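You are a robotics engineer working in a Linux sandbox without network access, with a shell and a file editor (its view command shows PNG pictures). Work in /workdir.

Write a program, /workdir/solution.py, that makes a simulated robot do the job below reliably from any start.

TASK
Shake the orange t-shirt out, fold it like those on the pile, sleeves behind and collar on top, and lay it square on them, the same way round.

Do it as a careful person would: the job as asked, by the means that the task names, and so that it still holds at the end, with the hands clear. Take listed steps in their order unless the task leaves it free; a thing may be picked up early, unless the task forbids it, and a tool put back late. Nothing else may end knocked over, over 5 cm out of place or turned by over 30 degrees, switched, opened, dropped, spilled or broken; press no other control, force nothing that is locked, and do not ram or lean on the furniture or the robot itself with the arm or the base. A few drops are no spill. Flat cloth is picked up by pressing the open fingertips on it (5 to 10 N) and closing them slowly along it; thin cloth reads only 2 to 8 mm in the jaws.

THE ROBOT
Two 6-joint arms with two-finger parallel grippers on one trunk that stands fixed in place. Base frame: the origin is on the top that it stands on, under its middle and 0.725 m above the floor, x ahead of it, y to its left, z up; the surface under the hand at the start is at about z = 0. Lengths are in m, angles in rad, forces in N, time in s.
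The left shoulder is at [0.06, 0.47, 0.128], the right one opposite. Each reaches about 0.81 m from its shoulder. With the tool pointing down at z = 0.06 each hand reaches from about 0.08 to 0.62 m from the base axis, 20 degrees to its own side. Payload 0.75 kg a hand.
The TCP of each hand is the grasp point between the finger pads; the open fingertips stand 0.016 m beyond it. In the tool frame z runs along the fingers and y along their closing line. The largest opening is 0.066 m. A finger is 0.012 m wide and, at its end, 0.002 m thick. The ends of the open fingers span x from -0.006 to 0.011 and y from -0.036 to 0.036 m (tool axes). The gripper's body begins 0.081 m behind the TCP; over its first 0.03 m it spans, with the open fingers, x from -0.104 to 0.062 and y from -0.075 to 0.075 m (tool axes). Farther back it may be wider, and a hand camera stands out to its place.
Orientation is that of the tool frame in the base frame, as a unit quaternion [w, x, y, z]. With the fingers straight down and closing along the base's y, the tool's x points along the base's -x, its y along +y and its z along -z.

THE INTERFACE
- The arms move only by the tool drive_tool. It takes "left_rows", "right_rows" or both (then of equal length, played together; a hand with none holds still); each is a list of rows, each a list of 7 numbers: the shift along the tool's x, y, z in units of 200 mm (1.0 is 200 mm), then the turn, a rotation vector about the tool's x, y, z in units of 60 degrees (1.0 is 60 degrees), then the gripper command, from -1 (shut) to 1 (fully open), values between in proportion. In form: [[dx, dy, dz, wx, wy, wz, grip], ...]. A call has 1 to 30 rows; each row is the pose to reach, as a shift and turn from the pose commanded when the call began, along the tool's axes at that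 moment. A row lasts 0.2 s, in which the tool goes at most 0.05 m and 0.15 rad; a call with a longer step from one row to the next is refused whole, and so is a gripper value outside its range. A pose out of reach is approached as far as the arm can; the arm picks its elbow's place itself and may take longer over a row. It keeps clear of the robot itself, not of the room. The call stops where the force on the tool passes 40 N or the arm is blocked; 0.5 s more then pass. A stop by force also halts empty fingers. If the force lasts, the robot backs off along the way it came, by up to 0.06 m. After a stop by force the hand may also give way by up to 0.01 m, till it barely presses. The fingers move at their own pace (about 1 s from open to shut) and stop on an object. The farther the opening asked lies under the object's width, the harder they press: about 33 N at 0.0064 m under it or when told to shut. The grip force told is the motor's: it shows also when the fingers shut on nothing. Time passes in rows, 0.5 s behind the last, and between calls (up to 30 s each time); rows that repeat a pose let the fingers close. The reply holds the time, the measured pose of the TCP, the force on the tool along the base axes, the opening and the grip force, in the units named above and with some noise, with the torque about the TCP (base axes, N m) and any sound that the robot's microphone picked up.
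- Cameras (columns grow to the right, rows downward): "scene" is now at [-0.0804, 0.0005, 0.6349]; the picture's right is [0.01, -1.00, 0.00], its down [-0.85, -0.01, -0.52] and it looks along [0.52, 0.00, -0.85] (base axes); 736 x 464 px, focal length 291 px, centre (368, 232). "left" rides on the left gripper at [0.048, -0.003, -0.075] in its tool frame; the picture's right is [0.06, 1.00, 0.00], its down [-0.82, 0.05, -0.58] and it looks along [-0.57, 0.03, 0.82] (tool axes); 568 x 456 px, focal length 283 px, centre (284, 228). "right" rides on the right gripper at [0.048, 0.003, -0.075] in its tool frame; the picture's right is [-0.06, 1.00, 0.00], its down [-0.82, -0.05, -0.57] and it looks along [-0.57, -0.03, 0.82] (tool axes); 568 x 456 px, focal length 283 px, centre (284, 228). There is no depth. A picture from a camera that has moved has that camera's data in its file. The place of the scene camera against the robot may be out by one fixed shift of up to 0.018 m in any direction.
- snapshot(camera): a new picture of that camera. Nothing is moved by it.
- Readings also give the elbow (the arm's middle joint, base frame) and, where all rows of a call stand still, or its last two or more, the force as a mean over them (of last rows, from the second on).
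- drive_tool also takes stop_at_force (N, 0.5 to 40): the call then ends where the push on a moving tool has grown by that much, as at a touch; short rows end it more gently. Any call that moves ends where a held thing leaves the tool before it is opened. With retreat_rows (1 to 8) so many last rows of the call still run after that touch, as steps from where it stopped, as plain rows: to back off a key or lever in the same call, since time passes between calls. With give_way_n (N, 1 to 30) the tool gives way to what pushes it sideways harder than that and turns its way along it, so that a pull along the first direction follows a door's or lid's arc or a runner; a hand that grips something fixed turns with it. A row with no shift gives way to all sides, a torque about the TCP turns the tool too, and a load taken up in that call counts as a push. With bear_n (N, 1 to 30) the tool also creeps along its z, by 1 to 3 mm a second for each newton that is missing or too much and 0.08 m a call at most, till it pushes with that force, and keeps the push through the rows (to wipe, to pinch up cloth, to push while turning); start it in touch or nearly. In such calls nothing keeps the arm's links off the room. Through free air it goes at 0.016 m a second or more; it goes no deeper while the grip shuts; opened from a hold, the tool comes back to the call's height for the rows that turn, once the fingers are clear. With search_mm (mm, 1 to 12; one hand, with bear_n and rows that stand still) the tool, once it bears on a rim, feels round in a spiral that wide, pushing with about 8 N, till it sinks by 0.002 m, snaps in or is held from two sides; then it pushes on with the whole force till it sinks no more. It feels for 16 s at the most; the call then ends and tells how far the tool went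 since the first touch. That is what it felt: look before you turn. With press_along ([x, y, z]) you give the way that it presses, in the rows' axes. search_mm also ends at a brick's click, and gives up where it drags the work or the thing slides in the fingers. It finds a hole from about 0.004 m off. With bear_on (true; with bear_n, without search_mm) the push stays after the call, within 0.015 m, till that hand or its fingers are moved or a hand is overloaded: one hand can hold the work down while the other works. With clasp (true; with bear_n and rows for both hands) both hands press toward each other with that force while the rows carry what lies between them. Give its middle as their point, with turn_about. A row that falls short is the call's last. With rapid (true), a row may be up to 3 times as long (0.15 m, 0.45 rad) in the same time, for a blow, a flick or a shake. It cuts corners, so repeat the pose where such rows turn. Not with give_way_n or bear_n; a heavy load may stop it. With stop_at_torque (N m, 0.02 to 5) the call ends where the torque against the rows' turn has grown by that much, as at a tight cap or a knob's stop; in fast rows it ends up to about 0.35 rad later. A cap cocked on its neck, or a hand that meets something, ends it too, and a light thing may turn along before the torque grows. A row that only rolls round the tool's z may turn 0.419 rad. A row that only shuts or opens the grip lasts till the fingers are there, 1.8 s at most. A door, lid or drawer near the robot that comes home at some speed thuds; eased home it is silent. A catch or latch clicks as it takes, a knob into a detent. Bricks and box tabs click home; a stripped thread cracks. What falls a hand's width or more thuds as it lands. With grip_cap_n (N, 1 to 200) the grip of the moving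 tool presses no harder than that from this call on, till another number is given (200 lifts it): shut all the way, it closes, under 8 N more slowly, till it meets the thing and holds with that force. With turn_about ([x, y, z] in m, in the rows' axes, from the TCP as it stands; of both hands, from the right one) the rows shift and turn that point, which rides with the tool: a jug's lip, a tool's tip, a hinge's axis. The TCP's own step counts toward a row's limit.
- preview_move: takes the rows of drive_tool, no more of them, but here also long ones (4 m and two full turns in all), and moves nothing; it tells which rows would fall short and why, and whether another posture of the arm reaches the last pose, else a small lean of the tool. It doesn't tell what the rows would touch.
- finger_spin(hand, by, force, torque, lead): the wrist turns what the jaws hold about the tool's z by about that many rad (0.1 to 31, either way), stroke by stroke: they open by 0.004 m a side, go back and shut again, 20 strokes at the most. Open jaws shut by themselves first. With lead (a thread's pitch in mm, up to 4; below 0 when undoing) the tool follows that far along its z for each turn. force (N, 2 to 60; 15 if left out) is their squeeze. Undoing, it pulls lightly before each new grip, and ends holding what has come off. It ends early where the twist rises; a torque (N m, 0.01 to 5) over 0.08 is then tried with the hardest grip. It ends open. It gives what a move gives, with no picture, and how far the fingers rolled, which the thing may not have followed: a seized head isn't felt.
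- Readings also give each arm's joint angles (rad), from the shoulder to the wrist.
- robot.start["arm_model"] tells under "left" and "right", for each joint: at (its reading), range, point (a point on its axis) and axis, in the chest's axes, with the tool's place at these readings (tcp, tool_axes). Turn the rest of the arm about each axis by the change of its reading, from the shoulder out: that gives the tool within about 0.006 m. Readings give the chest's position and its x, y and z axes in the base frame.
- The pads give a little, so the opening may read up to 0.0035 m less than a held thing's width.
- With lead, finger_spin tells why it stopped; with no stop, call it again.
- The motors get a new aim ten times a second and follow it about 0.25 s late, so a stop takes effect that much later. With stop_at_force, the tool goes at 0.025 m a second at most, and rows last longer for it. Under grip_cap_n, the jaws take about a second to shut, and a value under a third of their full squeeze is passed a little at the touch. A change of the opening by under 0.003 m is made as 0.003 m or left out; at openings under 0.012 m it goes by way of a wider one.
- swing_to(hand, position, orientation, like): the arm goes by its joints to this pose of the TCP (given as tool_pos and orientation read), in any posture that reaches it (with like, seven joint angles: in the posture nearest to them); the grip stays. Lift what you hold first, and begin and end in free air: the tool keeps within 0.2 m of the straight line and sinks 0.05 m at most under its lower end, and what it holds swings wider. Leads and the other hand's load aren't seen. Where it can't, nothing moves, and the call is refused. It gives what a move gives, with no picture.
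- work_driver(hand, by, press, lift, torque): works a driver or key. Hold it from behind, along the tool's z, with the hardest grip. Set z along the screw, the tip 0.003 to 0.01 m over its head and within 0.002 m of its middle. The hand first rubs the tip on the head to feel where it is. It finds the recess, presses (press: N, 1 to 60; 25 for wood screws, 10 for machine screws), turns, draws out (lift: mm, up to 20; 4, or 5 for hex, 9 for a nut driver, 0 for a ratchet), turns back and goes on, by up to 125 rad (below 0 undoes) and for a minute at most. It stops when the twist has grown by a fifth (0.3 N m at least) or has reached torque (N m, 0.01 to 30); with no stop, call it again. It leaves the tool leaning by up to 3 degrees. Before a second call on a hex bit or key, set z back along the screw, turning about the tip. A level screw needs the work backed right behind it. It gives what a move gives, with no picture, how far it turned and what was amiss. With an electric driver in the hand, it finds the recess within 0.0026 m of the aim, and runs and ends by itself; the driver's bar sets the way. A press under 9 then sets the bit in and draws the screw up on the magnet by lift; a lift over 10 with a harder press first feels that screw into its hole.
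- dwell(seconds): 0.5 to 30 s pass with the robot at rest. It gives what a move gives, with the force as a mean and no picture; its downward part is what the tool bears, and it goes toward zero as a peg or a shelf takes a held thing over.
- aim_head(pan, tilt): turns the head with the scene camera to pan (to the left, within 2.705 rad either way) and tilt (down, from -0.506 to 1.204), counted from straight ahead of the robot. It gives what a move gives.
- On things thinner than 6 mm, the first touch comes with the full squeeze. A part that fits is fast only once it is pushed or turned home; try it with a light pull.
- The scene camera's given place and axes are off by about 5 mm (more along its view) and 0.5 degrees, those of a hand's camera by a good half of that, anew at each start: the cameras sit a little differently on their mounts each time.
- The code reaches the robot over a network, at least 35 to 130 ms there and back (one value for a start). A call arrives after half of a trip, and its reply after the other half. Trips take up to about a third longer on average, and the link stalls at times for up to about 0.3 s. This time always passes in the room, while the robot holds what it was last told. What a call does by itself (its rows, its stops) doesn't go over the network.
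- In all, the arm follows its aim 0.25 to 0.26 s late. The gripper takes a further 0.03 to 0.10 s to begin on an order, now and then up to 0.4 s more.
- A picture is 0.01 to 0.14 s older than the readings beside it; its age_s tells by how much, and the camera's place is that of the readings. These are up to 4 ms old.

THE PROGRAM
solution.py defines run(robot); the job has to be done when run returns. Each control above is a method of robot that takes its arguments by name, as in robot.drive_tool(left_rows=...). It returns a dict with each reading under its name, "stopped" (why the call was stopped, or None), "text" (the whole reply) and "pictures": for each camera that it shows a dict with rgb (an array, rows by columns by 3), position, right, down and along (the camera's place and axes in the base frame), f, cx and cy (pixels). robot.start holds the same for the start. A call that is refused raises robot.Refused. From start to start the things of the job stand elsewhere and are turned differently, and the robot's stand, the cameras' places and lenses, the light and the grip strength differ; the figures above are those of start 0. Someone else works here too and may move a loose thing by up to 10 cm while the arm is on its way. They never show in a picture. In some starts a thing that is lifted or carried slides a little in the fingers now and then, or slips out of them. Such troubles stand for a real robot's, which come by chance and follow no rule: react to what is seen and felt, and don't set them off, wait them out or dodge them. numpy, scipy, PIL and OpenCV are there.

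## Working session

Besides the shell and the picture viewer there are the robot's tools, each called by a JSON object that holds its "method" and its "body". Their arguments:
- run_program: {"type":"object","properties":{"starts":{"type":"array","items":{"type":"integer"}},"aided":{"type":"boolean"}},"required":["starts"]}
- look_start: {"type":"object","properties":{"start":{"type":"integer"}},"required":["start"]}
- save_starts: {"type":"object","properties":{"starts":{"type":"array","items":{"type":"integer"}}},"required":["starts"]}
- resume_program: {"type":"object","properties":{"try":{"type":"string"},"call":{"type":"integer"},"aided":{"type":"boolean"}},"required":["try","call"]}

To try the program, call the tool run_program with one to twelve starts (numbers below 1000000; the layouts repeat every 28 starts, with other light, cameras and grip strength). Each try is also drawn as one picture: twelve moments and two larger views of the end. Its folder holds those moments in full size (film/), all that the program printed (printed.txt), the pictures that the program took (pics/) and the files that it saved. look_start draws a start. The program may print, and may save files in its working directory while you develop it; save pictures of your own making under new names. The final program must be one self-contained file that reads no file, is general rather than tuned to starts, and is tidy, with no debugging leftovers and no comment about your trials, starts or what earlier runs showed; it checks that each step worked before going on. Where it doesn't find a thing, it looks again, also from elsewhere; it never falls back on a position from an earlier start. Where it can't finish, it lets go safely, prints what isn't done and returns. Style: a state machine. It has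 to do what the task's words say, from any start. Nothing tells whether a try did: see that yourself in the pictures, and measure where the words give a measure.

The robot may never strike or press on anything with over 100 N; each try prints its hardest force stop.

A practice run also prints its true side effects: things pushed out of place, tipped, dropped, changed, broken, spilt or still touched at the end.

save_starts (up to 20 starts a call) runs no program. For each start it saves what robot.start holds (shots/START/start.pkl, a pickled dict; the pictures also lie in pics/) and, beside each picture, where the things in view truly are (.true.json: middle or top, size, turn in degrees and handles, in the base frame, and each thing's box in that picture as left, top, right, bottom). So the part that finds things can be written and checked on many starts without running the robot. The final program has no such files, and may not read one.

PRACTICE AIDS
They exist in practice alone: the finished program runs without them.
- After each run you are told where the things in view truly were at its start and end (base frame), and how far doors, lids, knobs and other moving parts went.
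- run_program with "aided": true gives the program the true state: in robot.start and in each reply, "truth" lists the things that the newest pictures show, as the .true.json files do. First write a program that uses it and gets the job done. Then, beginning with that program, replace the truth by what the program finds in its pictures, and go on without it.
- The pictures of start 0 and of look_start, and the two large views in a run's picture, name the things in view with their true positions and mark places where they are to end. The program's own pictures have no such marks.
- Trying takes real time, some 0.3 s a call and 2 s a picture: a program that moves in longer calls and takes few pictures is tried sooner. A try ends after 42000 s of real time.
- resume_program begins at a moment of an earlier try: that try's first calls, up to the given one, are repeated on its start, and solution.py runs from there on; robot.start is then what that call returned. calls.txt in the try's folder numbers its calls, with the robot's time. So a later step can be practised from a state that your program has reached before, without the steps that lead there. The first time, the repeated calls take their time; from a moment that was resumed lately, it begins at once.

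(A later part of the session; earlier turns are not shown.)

```bash
cd /workdir/dev; ls -la; wc -l lib.py see.py fitting.py job.py harness.py; cat build.sh; cat variants.py; cat harness.py
```

```text
total 15992
drwxr-xr-x 3 agent agent    4096 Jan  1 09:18 .
drwxr-xr-x 7 agent agent    4096 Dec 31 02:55 ..
-rw-r--r-- 1 agent agent    4626 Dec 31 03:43 base0.py
-rw-r--r-- 1 agent agent     100 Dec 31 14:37 build.sh
-rw-r--r-- 1 agent agent    1611 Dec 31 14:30 carve.py
drwxr-xr-x 2 agent agent    4096 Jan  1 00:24 cs
-rw-r--r-- 1 agent agent    1847 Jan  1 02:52 div.py
-rw-r--r-- 1 agent agent    3758 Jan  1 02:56 dry.py
-rw-r--r-- 1 agent agent     787 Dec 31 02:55 e1.py
-rw-r--r-- 1 agent agent    1379 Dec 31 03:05 e2.py
-rw-r--r-- 1 agent agent    2744 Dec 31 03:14 e3.py
-rw-r--r-- 1 agent agent    1895 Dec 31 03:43 e4.py
-rw-r--r-- 1 agent agent    4229 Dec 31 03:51 e5.py
-rw-r--r-- 1 agent agent    9021 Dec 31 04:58 e6.py
-rw-r--r-- 1 agent agent    8958 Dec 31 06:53 e7.py
-rw-r--r-- 1 agent agent     973 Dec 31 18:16 endm.py
-rw-r--r-- 1 agent agent    3661 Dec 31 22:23 fake.py
-rw-r--r-- 1 agent agent    5822 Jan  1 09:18 fitting.py
-rw-r--r-- 1 agent agent    3478 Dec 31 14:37 fitting_013.py
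-rw-r--r-- 1 agent agent    4553 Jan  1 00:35 fitting_018.py
-rw-r--r-- 1 agent agent    4150 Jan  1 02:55 fitting_019.py
-rw-r--r-- 1 agent agent    5845 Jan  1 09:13 fitting_020.py
-rw-r--r-- 1 agent agent    2504 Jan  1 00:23 fr.py
-rw-r--r-- 1 agent agent    1489 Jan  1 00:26 hang.py
-rw-r--r-- 1 agent agent    2009 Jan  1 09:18 harness.py
-rw-r--r-- 1 agent agent    1251 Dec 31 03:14 ids.py
-rw-r--r-- 1 agent agent   26538 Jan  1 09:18 job.py
-rw-r--r-- 1 agent agent   16496 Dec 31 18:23 job_015.py
-rw-r--r-- 1 agent agent   16425 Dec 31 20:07 job_016.py
-rw-r--r-- 1 agent agent   18294 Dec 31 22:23 job_017.py
-rw-r--r-- 1 agent agent   16573 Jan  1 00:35 job_018.py
-rw-r--r-- 1 agent agent   23635 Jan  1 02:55 job_019.py
-rw-r--r-- 1 agent agent   24654 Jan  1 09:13 job_020.py
-rw-r--r-- 1 agent agent    1535 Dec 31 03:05 kin.py
-rw-r--r-- 1 agent agent     798 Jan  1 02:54 lag.py
-rw-r--r-- 1 agent agent   15180 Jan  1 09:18 lib.py
-rw-r--r-- 1 agent agent    9956 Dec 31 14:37 lib_013.py
-rw-r--r-- 1 agent agent   12794 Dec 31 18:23 lib_015.py
-rw-r--r-- 1 agent agent   12909 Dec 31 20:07 lib_016.py
-rw-r--r-- 1 agent agent   12808 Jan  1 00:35 lib_018.py
-rw-r--r-- 1 agent agent   14838 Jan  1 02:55 lib_019.py
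-rw-r--r-- 1 agent agent   14877 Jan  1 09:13 lib_020.py
-rw-r--r-- 1 agent agent    1001 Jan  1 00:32 m1.py
-rw-r--r-- 1 agent agent    1412 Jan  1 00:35 m2.py
-rw-r--r-- 1 agent agent    2072 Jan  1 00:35 m3.py
-rw-r--r-- 1 agent agent     934 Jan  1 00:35 m4.py
-rw-r--r-- 1 agent agent    1344 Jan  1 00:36 m5.py
-rw-r--r-- 1 agent agent    1536 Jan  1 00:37 m6.py
-rw-r--r-- 1 agent agent     917 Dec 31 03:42 mont.py
-rw-r--r-- 1 agent agent 4679646 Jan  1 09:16 o.png
-rw-r--r-- 1 agent agent 2970756 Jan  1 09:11 o1.png
-rw-r--r-- 1 agent agent 2505807 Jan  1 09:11 o2.png
-rw-r--r-- 1 agent agent    1600 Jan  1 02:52 ov.py
-rw-r--r-- 1 agent agent    1473 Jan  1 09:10 rel.py
-rw-r--r-- 1 agent agent    3130 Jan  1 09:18 see.py
-rw-r--r-- 1 agent agent    3260 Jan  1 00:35 see_018.py
-rw-r--r-- 1 agent agent    3370 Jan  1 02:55 see_019.py
-rw-r--r-- 1 agent agent    3370 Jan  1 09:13 see_020.py
-rw-r--r-- 1 agent agent    2180 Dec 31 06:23 sh.py
-rw-r--r-- 1 agent agent     704 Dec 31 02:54 sheet.py
-rw-r--r-- 1 agent agent 3202768 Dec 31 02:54 sheet0.png
-rw-r--r-- 1 agent agent 2384426 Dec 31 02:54 sheet1.png
-rw-r--r-- 1 agent agent    1806 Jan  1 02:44 sho.py
-rw-r--r-- 1 agent agent    2408 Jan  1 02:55 syn.py
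-rw-r--r-- 1 agent agent     881 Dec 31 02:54 t1.py
-rw-r--r-- 1 agent agent    1094 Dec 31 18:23 t10.py
-rw-r--r-- 1 agent agent     664 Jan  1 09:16 t11.py
-rw-r--r-- 1 agent agent     793 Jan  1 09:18 t12.py
-rw-r--r-- 1 agent agent     622 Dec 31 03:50 t2.py
-rw-r--r-- 1 agent agent     692 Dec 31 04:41 t3.py
-rw-r--r-- 1 agent agent    1000 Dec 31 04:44 t4.py
-rw-r--r-- 1 agent agent     220 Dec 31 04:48 t5.py
-rw-r--r-- 1 agent agent    1523 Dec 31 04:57 t6.py
-rw-r--r-- 1 agent agent     750 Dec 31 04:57 t7.py
-rw-r--r-- 1 agent agent    1541 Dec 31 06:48 t8.py
-rw-r--r-- 1 agent agent    1116 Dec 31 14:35 t9.py
-rw-r--r-- 1 agent agent    1514 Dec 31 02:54 util.py
-rw-r--r-- 1 agent agent     136 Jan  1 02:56 variants.py
-rw-r--r-- 1 agent agent   50625 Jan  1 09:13 yk.pkl
-rw-r--r-- 1 agent agent    1534 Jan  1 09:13 yk.py
-rw-r--r-- 1 agent agent    1340 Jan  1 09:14 yk2.py
-rw-r--r-- 1 agent agent     969 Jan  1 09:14 yk3.py
  347 lib.py
   71 see.py
  103 fitting.py
  491 job.py
   34 harness.py
 1046 total
cd /workdir/dev; cat lib.py see.py fitting.py harness.py ids.py variants.py job.py > ../solution.py

def variant(s):
    return dict(limit=170, twist=[(65,120),(110,50)][s%2], inset=[0.036,0.04][s//2%2], taut=[0.009,0.014][(s+s//4)%2])

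import pickle as _pk, time as _t
_LOG=open('log.txt','w'); V={}; CUR={'state':'','tag':None,'k':0}
def log(*a):
    if a[0]=='STATE': CUR.update(state=a[1],k=0)
    if a[0]=='TAG': CUR['tag']=a[1]; return
    print(*[np.round(x,3) if isinstance(x,(np.ndarray,float,np.floating)) else x for x in a],file=_LOG); _LOG.flush()
class Spy:
    def __init__(s,robot):
        s.r=robot; s.start=robot.start; s.Refused=robot.Refused; s.n=0; s.rec=[]; s.truth=robot.start.get('truth'); s.arms=None; s.t0=_t.time()
    def shirt(s):
        T=[x for x in (s.truth or []) if 'orange' in x['name']]
        return T[0] if T else None
    def __getattr__(s,name):
        def f(**kw):
            if name=='snapshot':
                tag=CUR['tag']; CUR['tag']=None
                if not tag: tag=CUR['state']+(str(CUR['k']) if CUR['k'] else ''); CUR['k']+=1
                CUR['last']=tag; log('LOOK',tag)
            cmd={h:(q.p.copy(),q.rotation().as_quat()) for h,q in s.arms.pose.items()} if s.arms else None
            rep=getattr(s.r,name)(**kw); s.n+=1
            if rep.get('truth'): s.truth=rep['truth']
            s.rec.append((name,kw,cmd,{k:v for k,v in rep.items() if k not in('pictures','text')}))
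            if name=='snapshot':
                _pk.dump(s.rec,open('rec.pkl','wb')); T=s.shirt()
                log(f'  #{s.n} snap',kw['camera'],*([T['own_corners'],T['neck'],T['lies_open']] if T else []))
            elif name=='drive_tool':
                hs=[h for h in HANDS if h+'_rows' in kw]
                log(f'  #{s.n} t={rep["clock"]} ({_t.time()-s.t0:.0f}s) n={len(kw[hs[0]+"_rows"])}',*[k for k in kw if 'rows' not in k and k!='press_along'],*[f'| {h[0]} {np.round(rep[h+"_tool_pos"],3).tolist()} F{rep[h+"_force"]} w{rep[h+"_width"]}' for h in hs],rep['stopped'] or '')
            return rep
        return f
def dev_start(robot):
    V.clear(); V.update(variant(start_id(robot))); log('VARIANT',V); globals().update({k:v for k,v in V.items() if k.isupper()})
    return Spy(robot)
```

```bash
cd /workdir/dev; cat job.py | head -520
```

```text
# ---------------------------------------------------------------- the job

R = math.radians
SHOULDER_HOLD = 0.087   # the holds for the side fold lie this far from the shirt's middle
HEM_HOLD = 0.071
SLEEVE_SPAN = 0.445     # spans between the fingertips that leave the cloth just taut
DIAGONAL_SPAN = 0.384
HELD_LENGTH = 0.362
LAY_LINE = R(70)        # bearing of the line between the hands when the collar is laid out
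STRIP = Frame(np.array([0.234, -0.004]), R(62))     # where the shirt is folded to a strip; s runs toward the hem
STRIP_WIDTH = 0.169     # less than the pile's, for the side folds open a little while the strip hangs
STRIP_INSET = 0.042     # the holds at the strip's middle lie this far inside its edges
STRIP_HEIGHTS = (0.004, 0.012)  # heights between which the cloth's outline lies
PACKET_HEIGHTS = (0.046, 0.066)
ALIKE = (0.0, -math.pi)         # the twist that has both hands face the same way, so that they fit close together
PINCH_LEANS = (0.68, -0.03)     # how far the left and the right hand then lean toward the other
DRAPE_LEANS = (0.75, -0.05)
PARKED = {h: pose_for(h, [0.2, SIDE[h] * 0.4, 0.24]) for h in HANDS}
HEAD_AIMS = ((0.1, 1.08), (-0.4, 0.95), (0.7, 0.95))
FULL_HANG = 0.58        # from this height the shirt hangs clear of the table by any hold
MOST_REPEATS = 2
MOST_TROUBLES = 12
FUSSY_TIME = 520        # so long a small flaw is reason enough to begin anew
PATIENCE = 700          # and so long any other trouble is


def far_tip(points, way, radius):
    """A spot just inside the cloth's farthest corner along a way."""
    if not len(points):
        raise Trouble('the shirt is not in view')
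    tip = points[np.argmax(points @ way)]
    return points[np.linalg.norm(points - tip, axis=1) < radius].mean(0)


def pinch_pose(hand, xy, heading=None):
    return pose_for(hand, at(xy, TIP + 0.009), heading, level=True)


def abreast(frame, span, s, z, inward, lean=0.0):
    """Both hands side by side across a frame, their jaws closing along it."""
    return stretched(frame.xy(0, s), frame.yaw + math.pi / 2, span, z, inward, lean * direction(frame.yaw), ALIKE)


def find_shoulder(shape):
    """The shirt's frame by its near shoulder and cuff, or by its collar if that lies flat too; None if neither does."""
    sleeve = shape.match([SHOULDER_LINE, CUFF_LINE], LAY_LINE + R(142), R(27), near=(0.15, 0.05), within=0.08)
    collar = shape.match([NECK_LINE, SHOULDER_LINE], sleeve.frame.yaw, R(8), near=sleeve.frame.xy(0.051, -0.023), within=0.025)
    log('YOKE', sleeve.quality, collar.quality, math.degrees(sleeve.frame.yaw), sleeve.frame.local(collar.frame.origin))  #dev
    if collar.quality > 0.94 and abs(collar.frame.yaw - sleeve.frame.yaw) < R(9):
        return collar.frame
    return sleeve.frame if sleeve.quality > 0.87 and sleeve.frame.yaw < LAY_LINE + R(168) else None


def neck_offset(shape, frame, s):
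    """How far to the right of a frame's middle line the neck lies, at the end that is near s."""
    neck = shape.match([NECK_LINE], frame.yaw + math.pi, R(15), near=frame.xy(0, s), within=0.05)
    return frame.local(neck.frame.origin)[0]


def expect(holds, otherwise):
    if not holds:
        raise Trouble(otherwise)


class Job:
    """The state machine: each state does one step, checks it and returns the next state."""

    def __init__(self, robot):
        self.robot = robot
        self.arms = Arms(robot)
        self.camera_shift = None
        self.pile = None
        self.hangs = []             # the hands and heights that the shirt is still to hang from
        self.turn_heights = None    # of the hem and the shoulder where the side fold turns back
        self.held_width = None      # the strip's width to aim at while the hands still hold its edge
        self.strip = None
        self.retakes = 0
        self.span = None            # between the holds on the strip
        self.aim = None             # the frame that the shirt is drawn along on the pile
        self.repeats = 0
        self.troubles = 0

    def step(self, state):
        """Runs one state and gives the next."""
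        log('STATE', state.__name__)  #dev
        try:
            following = state()
        except (Trouble, self.robot.Refused) as trouble:
            print(f'{state.__name__}: {trouble}')
            log('TROUBLE', trouble); self.peek('trouble')  #dev
            self.troubles += 1
            if state == self.give_up:
                return None
            following = self.recover if self.within(PATIENCE) else self.give_up
        self.repeats = self.repeats + 1 if following == state else 0
        return following

    def within(self, seconds):
        return self.arms.reading['clock'] - self.robot.start['clock'] < seconds and self.troubles < MOST_TROUBLES

    def begin_from(self, hand, *heights):
        """Begins to sort the shirt out from this hand's hold; the hands take turns to hang it from these heights."""
        expect(self.within(PATIENCE), 'there is no time to begin anew')
        self.hangs = list(zip((hand, OTHER[hand], hand), heights))
        return self.find_tips

    def again(self, state, why):
        """The same step once more, with the holds as they are."""
        expect(self.repeats < MOST_REPEATS, why)
        print(f'{state.__name__}: {why}; once more')
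        log('AGAIN', why)  #dev
        return state

    # ---- looking

    def look(self):
        picture = self.robot.snapshot(camera='scene')['pictures']['scene']
        if self.camera_shift is None:
            self.camera_shift = camera_error(picture)
            log('CAM', self.camera_shift)  #dev
        return View(dict(picture, position=picture['position'] + self.camera_shift))

    def aim_head(self, pan, tilt):
        self.robot.aim_head(pan=pan, tilt=tilt)

    def search(self, find, what):
        """Looks for a thing; where it does not show, again with the hands out of the way and to either side."""
        found = find(self.look())
        if found is None:
            self.arms.move(speed=0.4, **PARKED)
            for aim in HEAD_AIMS:
                if found is None:
                    self.aim_head(*aim)
                    found = find(self.look())
            self.aim_head(*HEAD_AIMS[0])
        expect(found is not None, f'{what} is not to be seen within reach')
        return found

    def pile_gap(self, xy):
        beyond = abs(self.pile.frame.local(xy)) - (self.pile.width / 2, self.pile.length / 2)
        return np.linalg.norm(np.maximum(beyond, 0), axis=-1)

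    def find_middle(self, view):
        """A spot well inside the cloth and near its middle, off the pile if there is one."""
        shape = Silhouette(view, [0.04])
        points = shape.points[shape.depth(shape.points) > 0.025]
        points = points[(abs(np.linalg.norm(points, axis=1) - 0.35) < 0.25) & (self.pile.frame.local(points)[:, 0] < 0.07)]
        if not len(points):
            return None
        on_pile = self.pile_gap(points) < 0.04
        return points[np.argmin(np.linalg.norm(points - shape.points.mean(0), axis=1) + on_pile)]

    def measure_packet(self):
        """The shirt on the pile: its edges and its neck in the pile's frame."""
        view, pile = self.look(), self.pile
        shape = Silhouette(view, PACKET_HEIGHTS)
        expect(len(shape.points), 'the shirt is not in view')
        expect(view.shows_print(pile.frame, (-0.04, 0.08), 0.065), 'the front is not on top')
        astray = self.pile_gap(cell_to_xy(*np.nonzero(view.pile_mask()))) > 0.025
        expect(np.sum(astray) * MAP_STEP ** 2 < 0.001, 'the pile has been moved')
        edges = np.percentile(pile.frame.local(shape.points), [0.1, 99.9], axis=0)
        neck = neck_offset(shape, pile.frame, -pile.length / 2)
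        log('PACKET', edges.T.ravel(), 'w', edges[1, 0] - edges[0, 0], 'neck', neck, 'pile', pile.width, pile.length, np.sum(astray))  #dev
        return Packet(*edges.T.ravel(), neck)

    # ---- handling

    def sighted(self, hand, pose, shape):
        """The pose corrected by what the hand's own camera shows of the shirt's outline from just above it."""
        self.arms.move(speed=0.2, **{hand: [pose.moved(at(-0.01 * direction(pose.heading), 0.035))] * 2})
        picture = self.robot.snapshot(camera=hand)['pictures'][hand]
        return pose.moved(-at(hand_error(picture, self.arms.measured(hand).tips(), shape), 0.0))

    def take(self, poses, opening=0.04, shape=None):
        """Pinches the cloth up at these poses, exactly if its shape is given, and makes sure that each hand holds it."""
        arms = self.arms
        expect(all(self.pile_gap(q.p) > 0.022 for q in poses.values()), 'the spot to pinch is too near the pile')
        arms.move(speed=0.45, opening=dict.fromkeys(poses, opening),
                  **{h: [arms.raised(h, 0.07 * (arms.pose[h].p[2] < 0.09)), q.moved(0.06 * UP)] for h, q in poses.items()})
        if shape:
            poses = {h: self.sighted(h, q, shape) for h, q in poses.items()}
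        arms.move(speed=0.2, **poses)
        arms.pinch(list(poses), 6.0)
        for hand, pose in poses.items():
            log('PINCH', hand, pose.p, arms.measured(hand).p, arms.width(hand))  #dev
            for _ in range(2):
                if not arms.holds(hand):
                    pose = pose.moved(at(0.01 * unit(arms.pose[OTHER[hand]].p - pose.p), 0.0))
                    arms.move(speed=0.2, opening={hand: opening + 0.008}, **{hand: [pose.moved(0.02 * UP)] * 5 + [pose]})
                    arms.pinch([hand], 8.0)
                    log('PINCH again', hand, pose.p, arms.measured(hand).p, arms.width(hand))  #dev
        self.expect_hold(*poses)

    def expect_hold(self, *hands):
        for hand in hands:
            expect(self.arms.holds(hand), f'the {hand} hand holds nothing')

    def let_go(self, *hands, opening=0.04, shift=(0.0, 0.0), to=PARKED):
        arms = self.arms
        arms.move(speed=0.4, opening=dict.fromkeys(hands, opening), jaws_first=True,
                  **{h: [arms.raised(h, 0.012, shift), arms.raised(h, 0.1 * (arms.pose[h].p[2] < 0.2), shift), to[h]]
                     for h in hands})

    def shake_out(self, poses, times):
        """Lifts the shirt to these poses and shakes it."""
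        rise = 0.11 * min(self.arms.pose[h].p[2] < 0.2 for h in poses)
        self.arms.move(speed=0.4, **through({h: self.arms.raised(h, rise) for h in poses}, poses))
        self.arms.shake(list(poses), -0.1 * UP, times)
        self.expect_hold(*poses)

    def over_pile(self, s, z, lean=0.0):
        return abreast(self.aim, self.span, s, z, DRAPE_LEANS, lean)

    # ---- states

    def survey(self):
        self.aim_head(*HEAD_AIMS[0])
        self.pile = self.search(find_pile, 'the pile')
        log('PILE', self.pile.frame.origin, math.degrees(self.pile.frame.yaw))  #dev
        return self.pick_up

    def pick_up(self):
        """Takes the shirt by its middle, however it lies."""
        arms = self.arms
        middle = self.search(self.find_middle, 'the shirt')
        hand = 'left' if middle[1] > 0.4 * middle[0] - 0.2 else 'right'
        height = 0.058 if self.pile_gap(middle) > 0.02 else PILE_HEIGHT + 0.026
        arms.move(speed=0.55, opening={hand: 0.042}, **{**PARKED, hand: pose_for(hand, at(middle, height + 0.072))})
        arms.move(**{hand: pose_for(hand, at(middle, height))})
        arms.set_jaws(0.0, hand)
        if not arms.holds(hand):
            self.take({hand: pinch_pose(hand, middle)})
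        return self.begin_from(hand, 0.42, FULL_HANG)

    def find_tips(self):
        """Lets the shirt hang, lays it out in a line and takes its far end with the free hand."""
        arms = self.arms
        hand, height = self.hangs.pop(0)
        free, side = OTHER[hand], SIDE[hand]
        low = {h: arms.pose[h].p[2] < 0.15 for h in HANDS}
        aside = (0.0, -0.08 * side * (abs(arms.pose[free].p[1]) < 0.35))
        arms.move(speed=0.45, opening={free: 0.04}, jaws_first=True,
                  **{hand: [arms.raised(hand, 0.12 * low[hand]), pose_for(hand, [0.21, -side * 0.04, height])],
                     free: [arms.raised(free, 0.1 * low[free], aside), PARKED[free]]})
        arms.shake([hand], -0.12 * UP, 2)
        length = self.look().hanging_length(arms.measured(hand).p)
        log('LENGTH', length)  #dev
        if length == 0:
            arms.set_jaws(0.04, hand)
        self.expect_hold(hand)
        end = [0.21, side * 0.27, np.clip(length - 0.22, 0.06, height - 0.245)]
        arms.move(speed=0.3, **{hand: [pose_for(hand, [0.21, -side * 0.06, min(height, length + 0.03)]),
                                       pose_for(hand, end, lean=(0.0, -0.35 * side * (end[2] < 0.2)))]})
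        self.expect_hold(hand)
        self.take({free: pinch_pose(free, far_tip(self.look().cloth_points(), [0, -side], 0.03))})
        return self.find_tips if self.hangs else self.spread

    def spread(self):
        """Shakes the shirt out between its two tips and lays it down to see what they are."""
        self.arms.move(speed=0.4, **stretched([0.3, 0.085], R(90), 0.44, 0.39, 0.6))
        self.arms.shake(HANDS, -0.12 * UP, 2)
        self.peek('hang2')  #dev
        self.expect_hold(*HANDS)
        self.arms.move(speed=0.3, **through(stretched([0.42, 0.125], R(95), 0.434, 0.327, 0.6),
                                            stretched([0.16, 0.085], R(91), 0.41, 0.115, 0.4),
                                            stretched([0.145, 0.085], R(89), 0.42, 0.025, 0.3)))
        self.expect_hold(*HANDS)
        out, across = (self.look().cloth_points() - (0.145, 0.085)).T
        left, right = (np.max(out[abs(across - k) < 0.02], initial=0.0) for k in (0.105, -0.105))
        log('SPREAD', left, right)  #dev
        if min(left, right) > 0.235:
            return self.lay_by_sleeves
        return self.take_sleeve if left > right else self.take_collar

    def take_sleeve(self):
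        """The right hand has a sleeve and the left the hem: the left changes to the other sleeve."""
        self.let_go('left', opening=0.035)
        cuff = far_tip(self.look().cloth_points(), direction(R(28)), 0.045)
        self.take({'left': pinch_pose('left', cuff, R(-75))})
        return self.lay_by_sleeves

    def take_collar(self):
        """The left hand has the sleeve: a new hold at the collar brings the tips the other way round."""
        self.let_go(*HANDS, opening=0.035)
        collar = Silhouette(self.look()).edge([0.145, 0.11], [1.0, 0.0]) - (0.03, 0.0)
        self.take({'right': pinch_pose('right', collar)})
        return self.begin_from('right', 0.46, FULL_HANG)

    def lay_by_sleeves(self):
        """Shakes the shirt out by its sleeves and draws it toward the robot, so that the hem lies flat."""
        span = min(SLEEVE_SPAN, self.arms.span() + 0.04)

        def line(out, z, inward):
            return stretched((0.41, 0.17) + out * direction(R(10)), R(100), span, z, inward)

        self.shake_out(line(-0.05, 0.41, 0.6), 2)
        self.arms.move(speed=0.3, **through(line(0.02, 0.325, 0.5), line(-0.09, 0.285, 0.4), line(-0.26, 0.165, 0.1)))
        self.expect_hold(*HANDS)
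        self.peek('hemheld')  #dev
        return self.take_hem

    def take_hem(self):
        """The left hand changes from its sleeve to the hem, on the line of the first side fold."""
        self.arms.move(speed=0.45, opening={'left': 0.04}, jaws_first=True, left=pose_for('left', [0.14, 0.32, 0.28]))
        shape = Silhouette(self.look())
        corner, quality = shape.match([CORNER_LINE], R(200), R(22), near=(0.31, 0.25), within=0.09)
        log('HEM', quality, math.degrees(corner.yaw), corner.xy(CORNER_LINE[1]))  #dev
        expect(quality > 0.8, 'no corner of the hem lies flat')
        way = direction(corner.yaw)
        spot = shape.edge(corner.xy(HEM_HOLD, -0.35), -way) + 0.028 * way
        self.take({'left': pinch_pose('left', spot, corner.yaw - 2 * math.pi)}, shape=shape)
        return self.lay_by_diagonal

    def lay_by_diagonal(self):
        """Shakes the shirt out by the hem and the far sleeve and draws it away, so that the collar lies flat."""
        span, twist = min(DIAGONAL_SPAN, self.arms.span()), (R(-45), R(75 + 45 * self.repeats))
        ground = Frame(np.zeros(2), LAY_LINE)

        def line(out, z, inward):
            return stretched(ground.xy(out, 0.09), LAY_LINE, span, z, inward, twist=twist)

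        self.shake_out(stretched(ground.xy(0.24, 0.15), LAY_LINE, 0.61 * span, 0.42, (0.3, 0.7), twist=twist, rise=0.71 * span), 3)
        self.shake_out(line(0.24, 0.44, 0.45), 2)
        self.peek('hangA')  #dev
        self.arms.move(speed=0.3, **line(0.085, 0.365, 0.45))
        self.arms.move(speed=0.24, **through(line(0.085, 0.325, 0.4), line(0.17, 0.275, 0.35),
                                             line(0.28, 0.19, 0.3), line(0.4, 0.09, 0.2)))
        self.expect_hold(*HANDS)
        if not find_shoulder(Silhouette(self.look())) and not self.repeats:
            return self.again(self.lay_by_diagonal, 'the shoulder does not lie flat')
        return self.take_shoulder

    def take_shoulder(self):
        """The right hand changes from its sleeve to the shoulder, on the line of the first side fold."""
        self.let_go('right', to={'right': pose_for('right', [0.22, -0.28, 0.2], R(45))})
        shape = Silhouette(self.look())
        yoke = find_shoulder(shape)
        expect(yoke, 'no shoulder lies flat')
        log('SHOULDER', 1.0, math.degrees(yoke.yaw), yoke.origin)  #dev
        way = direction(yoke.yaw)
        spot = shape.edge(yoke.xy(SHOULDER_HOLD, -0.12), way) - 0.027 * way
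        self.take({'right': pinch_pose('right', spot, yoke.yaw - math.pi - R(3))}, shape=shape)
        self.turn_heights, self.held_width, self.retakes = np.full(2, STRIP_WIDTH + 0.011), STRIP_WIDTH - 0.004, 0
        return self.fold_sides

    def fold_sides(self):
        """Held along one fold line, the shirt is laid there and back, which puts both sides and sleeves under it."""
        back = -STRIP.axes()[0]
        turn, rise = self.turn_heights.mean(), self.turn_heights[0] - self.turn_heights[1]

        def line(near, z, inward=0.3, lean=0.0, rise=0.0):
            leans = -lean * np.outer((0.35, 0.25), back)
            return stretched(STRIP.origin + near * back, STRIP.yaw, HELD_LENGTH, z, inward, leans, rise=rise)

        self.shake_out(stretched(STRIP.origin + 0.045, STRIP.yaw, HELD_LENGTH, 0.44, 0.45), 3)
        self.arms.move(speed=0.3, **line(0.075, 0.365, 0.4))
        self.arms.move(speed=0.2, **through(line(0.075, 0.335, 0.4), line(0.02, 0.3), line(-0.06, turn + 0.05, rise=0.6 * rise),
                                            line(-0.135, turn, rise=rise)))
        self.arms.move(speed=0.2, **through(line(-0.07, turn - 0.03, lean=0.4), line(-0.02, 0.087, (0.1, 0.3), 0.9),
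                                            line(0.027, 0.04, (0.1, 0.3), 1.0), line(0.082, 0.019, (0.1, 0.3), 1.0)))
        self.expect_hold(*HANDS)
        view = self.look()
        if not view.shows_print(STRIP, (-0.15, -0.03), 0.015):
            print('fold_sides: the back is on top; the shirt is taken the other way round')
            log('AGAIN back up')  #dev
            return self.begin_from('right', 0.52, FULL_HANG)
        widths = Silhouette(view, STRIP_HEIGHTS).band(Frame(STRIP.xy(0, 0.02), STRIP.yaw), 0.09).widths
        excess = np.polyval(np.polyfit(np.linspace(-0.07, 0.11, len(widths)), widths, 1), (0.15, -0.15)) - self.held_width
        creases = view.creases(STRIP, (-0.02, 0.08), (-0.17, 0.0), 0.012)
        log('HELD', widths, excess, 1e4 * creases, self.turn_heights)  #dev
        if self.repeats < MOST_REPEATS and (creases > 2.5e-4 or any(abs(excess) > (0.012, 0.008))):
            self.turn_heights -= np.clip(0.7 * excess, -0.012, 0.012)
            return self.again(self.fold_sides, 'the sides are not folded evenly')
        self.let_go(*HANDS, opening=0.024, shift=0.018 * back)
        return self.check_strip

    def check_strip(self):
        """With the hands clear, judges the side folds and sees where the pile stands now."""
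        view = self.look()
        self.pile = find_pile(view) or self.search(find_pile, 'the pile')
        shape = Silhouette(view, STRIP_HEIGHTS)
        strip = self.strip = shape.band(STRIP, 0.15)
        neck = neck_offset(shape, strip.frame, -strip.length / 2)
        creases = view.creases(strip.frame, (-0.08, 0.08), (-0.17, 0.18), 0.012)
        log('STRIP', strip.frame.origin, math.degrees(strip.frame.yaw), *strip[1:], 'neck', neck, 'creases', 1e4 * creases)  #dev
        expect(0.405 < strip.length < 0.45 and strip.ragged < 0.025 and min(strip.widths) > 0.14, 'the sides are not folded in')
        neat = 0.154 < min(strip.widths) and np.percentile(strip.widths, 75) < 0.178 and strip.ragged < 0.012 and creases < 3.5e-4
        if V.pop('retake', 0): neat = False  #dev
        if self.within(FUSSY_TIME):
            expect(abs(neck) < 0.017, 'the collar is not in the middle')
            expect(neat or self.retakes < MOST_REPEATS, 'the sides are not folded neatly')
        return self.take_strip if neat or self.retakes == MOST_REPEATS else self.take_fold

    def take_fold(self):
        """Takes the strip again at both ends of its near edge, to lay it once more."""
        strip = self.strip
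        excess = np.clip(strip.widths.mean() - STRIP_WIDTH, -0.012, 0.012)
        self.turn_heights -= 0.7 * excess
        self.held_width -= 0.7 * excess
        self.retakes += 1
        log('AGAIN retake')  #dev
        edge = strip.frame.xy(0.012 - strip.widths.mean() / 2, 0.012)
        self.take(stretched(edge, strip.frame.yaw, HELD_LENGTH - 0.008, 0.012, (0.1, 0.3)))
        return self.fold_sides

    def take_strip(self):
        """Pinches the strip at its middle, through both of the sides that lie under it."""
        spot = Frame(self.strip.frame.xy(0, 0.005), self.strip.frame.yaw + R(0.5))
        span = np.clip(np.median(self.strip.widths) - 2 * STRIP_INSET, 0.075, 0.11)
        self.take(abreast(spot, span, 0.0, 0.012, PINCH_LEANS), 0.056)
        for _ in range(2):
            missed = [h for h in HANDS if self.arms.width(h) < 0.0048]
            if missed:
                log('THIN', missed)  #dev
                self.arms.move(speed=0.2, opening=dict.fromkeys(HANDS, 0.056), jaws_first=True,
                               **abreast(spot, span, 0.0, 0.04, PINCH_LEANS))
                spot = Frame(spot.xy(-0.006 * sum(SIDE[h] for h in missed), 0), spot.yaw)
                span += 0.012 * len(missed)
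                self.take(abreast(spot, span, 0.0, 0.012, PINCH_LEANS), 0.056)
        self.span = span + 0.01
        self.arms.move(speed=0.24, **abreast(spot, self.span, 0.0, 0.29, PINCH_LEANS))
        self.expect_hold(*HANDS)
        self.peek('hangP')  #dev
        self.aim = Frame(self.pile.frame.xy(-0.002, -0.003), self.pile.frame.yaw)
        return self.drape

    def drape(self):
        """Draws the two hanging halves over the pile, from its near end to its far one, the collar's half on top."""
        arms, pile = self.arms, self.pile
        across = at(self.aim.axes()[0], 0.0)
        arms.move(speed=0.2, **self.over_pile(-0.145, 0.29))
        lean = -0.2
        for s, z, part in ((-0.135, 0.252, 0.0), (-0.065, 0.185, 0.25), (0.02, 0.112, 0.65), (0.088, 0.058, 1.0)):
            arms.follow(0.16, across, **self.over_pile(s, z, part * lean))
            log('AT', *(np.append(self.aim.local(q.p + TIP * q.rotation().apply(UP)), (q.p + TIP * q.rotation().apply(UP))[2]) for q in map(arms.measured, HANDS)), self.span)  #dev
            if z > 0.25 and not self.repeats: self.peek('ready')  #dev
        self.expect_hold(*HANDS)
        packet = self.measure_packet()
        middle, excess = (packet.left + packet.right) / 2, packet.right - packet.left - pile.width
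        neat = (excess < 0.022 and abs(middle) + excess / 2 < 0.02 and abs(packet.neck - middle) < 0.021
                and abs(packet.near + pile.length / 2) < 0.022)
        if not neat and excess < 0.036 and self.repeats < MOST_REPEATS:
            arms.move(speed=0.2, **through(self.over_pile(0.05, 0.115, 0.7 * lean), self.over_pile(-0.02, 0.2, 0.3 * lean),
                                           self.over_pile(-0.1, 0.275)))
            along = -0.5 * (packet.near + pile.length / 2)
            self.aim = Frame(self.aim.xy(np.clip((-0.7 * middle, along), -0.012, 0.012)), self.aim.yaw)
            return self.again(self.drape, 'the shirt does not lie square on the pile')
        expect(neat or not self.within(FUSSY_TIME), 'the shirt does not lie neatly on the pile')
        self.let_go(*HANDS, opening=0.03, shift=0.025 * direction(pile.frame.yaw))
        return self.inspect

    def inspect(self):
        """With the hands clear, compares the shirt with the pile under it."""
        packet, pile = self.measure_packet(), self.pile
        sides = (-packet.left - pile.width / 2, packet.right - pile.width / 2)
        ends = (-packet.near - pile.length / 2, packet.far - pile.length / 2)
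        expect(max(np.abs([*sides, sum(sides), *ends])) < 0.028, 'the shirt does not lie neatly on the pile')
        print('The shirt is shaken out, folded and laid on the pile.')
        return None

    def recover(self):
        """Goes on from whatever hold is left, or picks the shirt up anew."""
        if self.pile is None:
            return self.survey
        holding = [h for h in HANDS if self.arms.holds(h)][:1]
        self.let_go(*(h for h in HANDS if h not in holding))
        return self.begin_from(holding[0], FULL_HANG, FULL_HANG, FULL_HANG) if holding else self.pick_up

    def give_up(self):
        """Lays down what is still held and takes the hands away."""
        print('Not done: the shirt does not lie neatly folded on the pile.')
        for hand in HANDS:
            if self.arms.holds(hand) and not self.arms.holds(OTHER[hand]):
                self.arms.move(speed=0.3, **{OTHER[hand]: PARKED[OTHER[hand]],
                                             hand: [self.arms.raised(hand, 0.1), pose_for(hand, [0.22, SIDE[hand] * 0.05, 0.3]),
                                                    pose_for(hand, [0.22, SIDE[hand] * 0.12, 0.06])]})
            self.let_go(hand)
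        return None

    def peek(self, tag): log('TAG', tag); self.robot.snapshot(camera='scene')  #dev


def run(robot):
    robot = dev_start(robot)  #dev
    job = Job(robot)
    robot.arms = job.arms  #dev
    state = job.survey
    while state:
        state = job.step(state)
```

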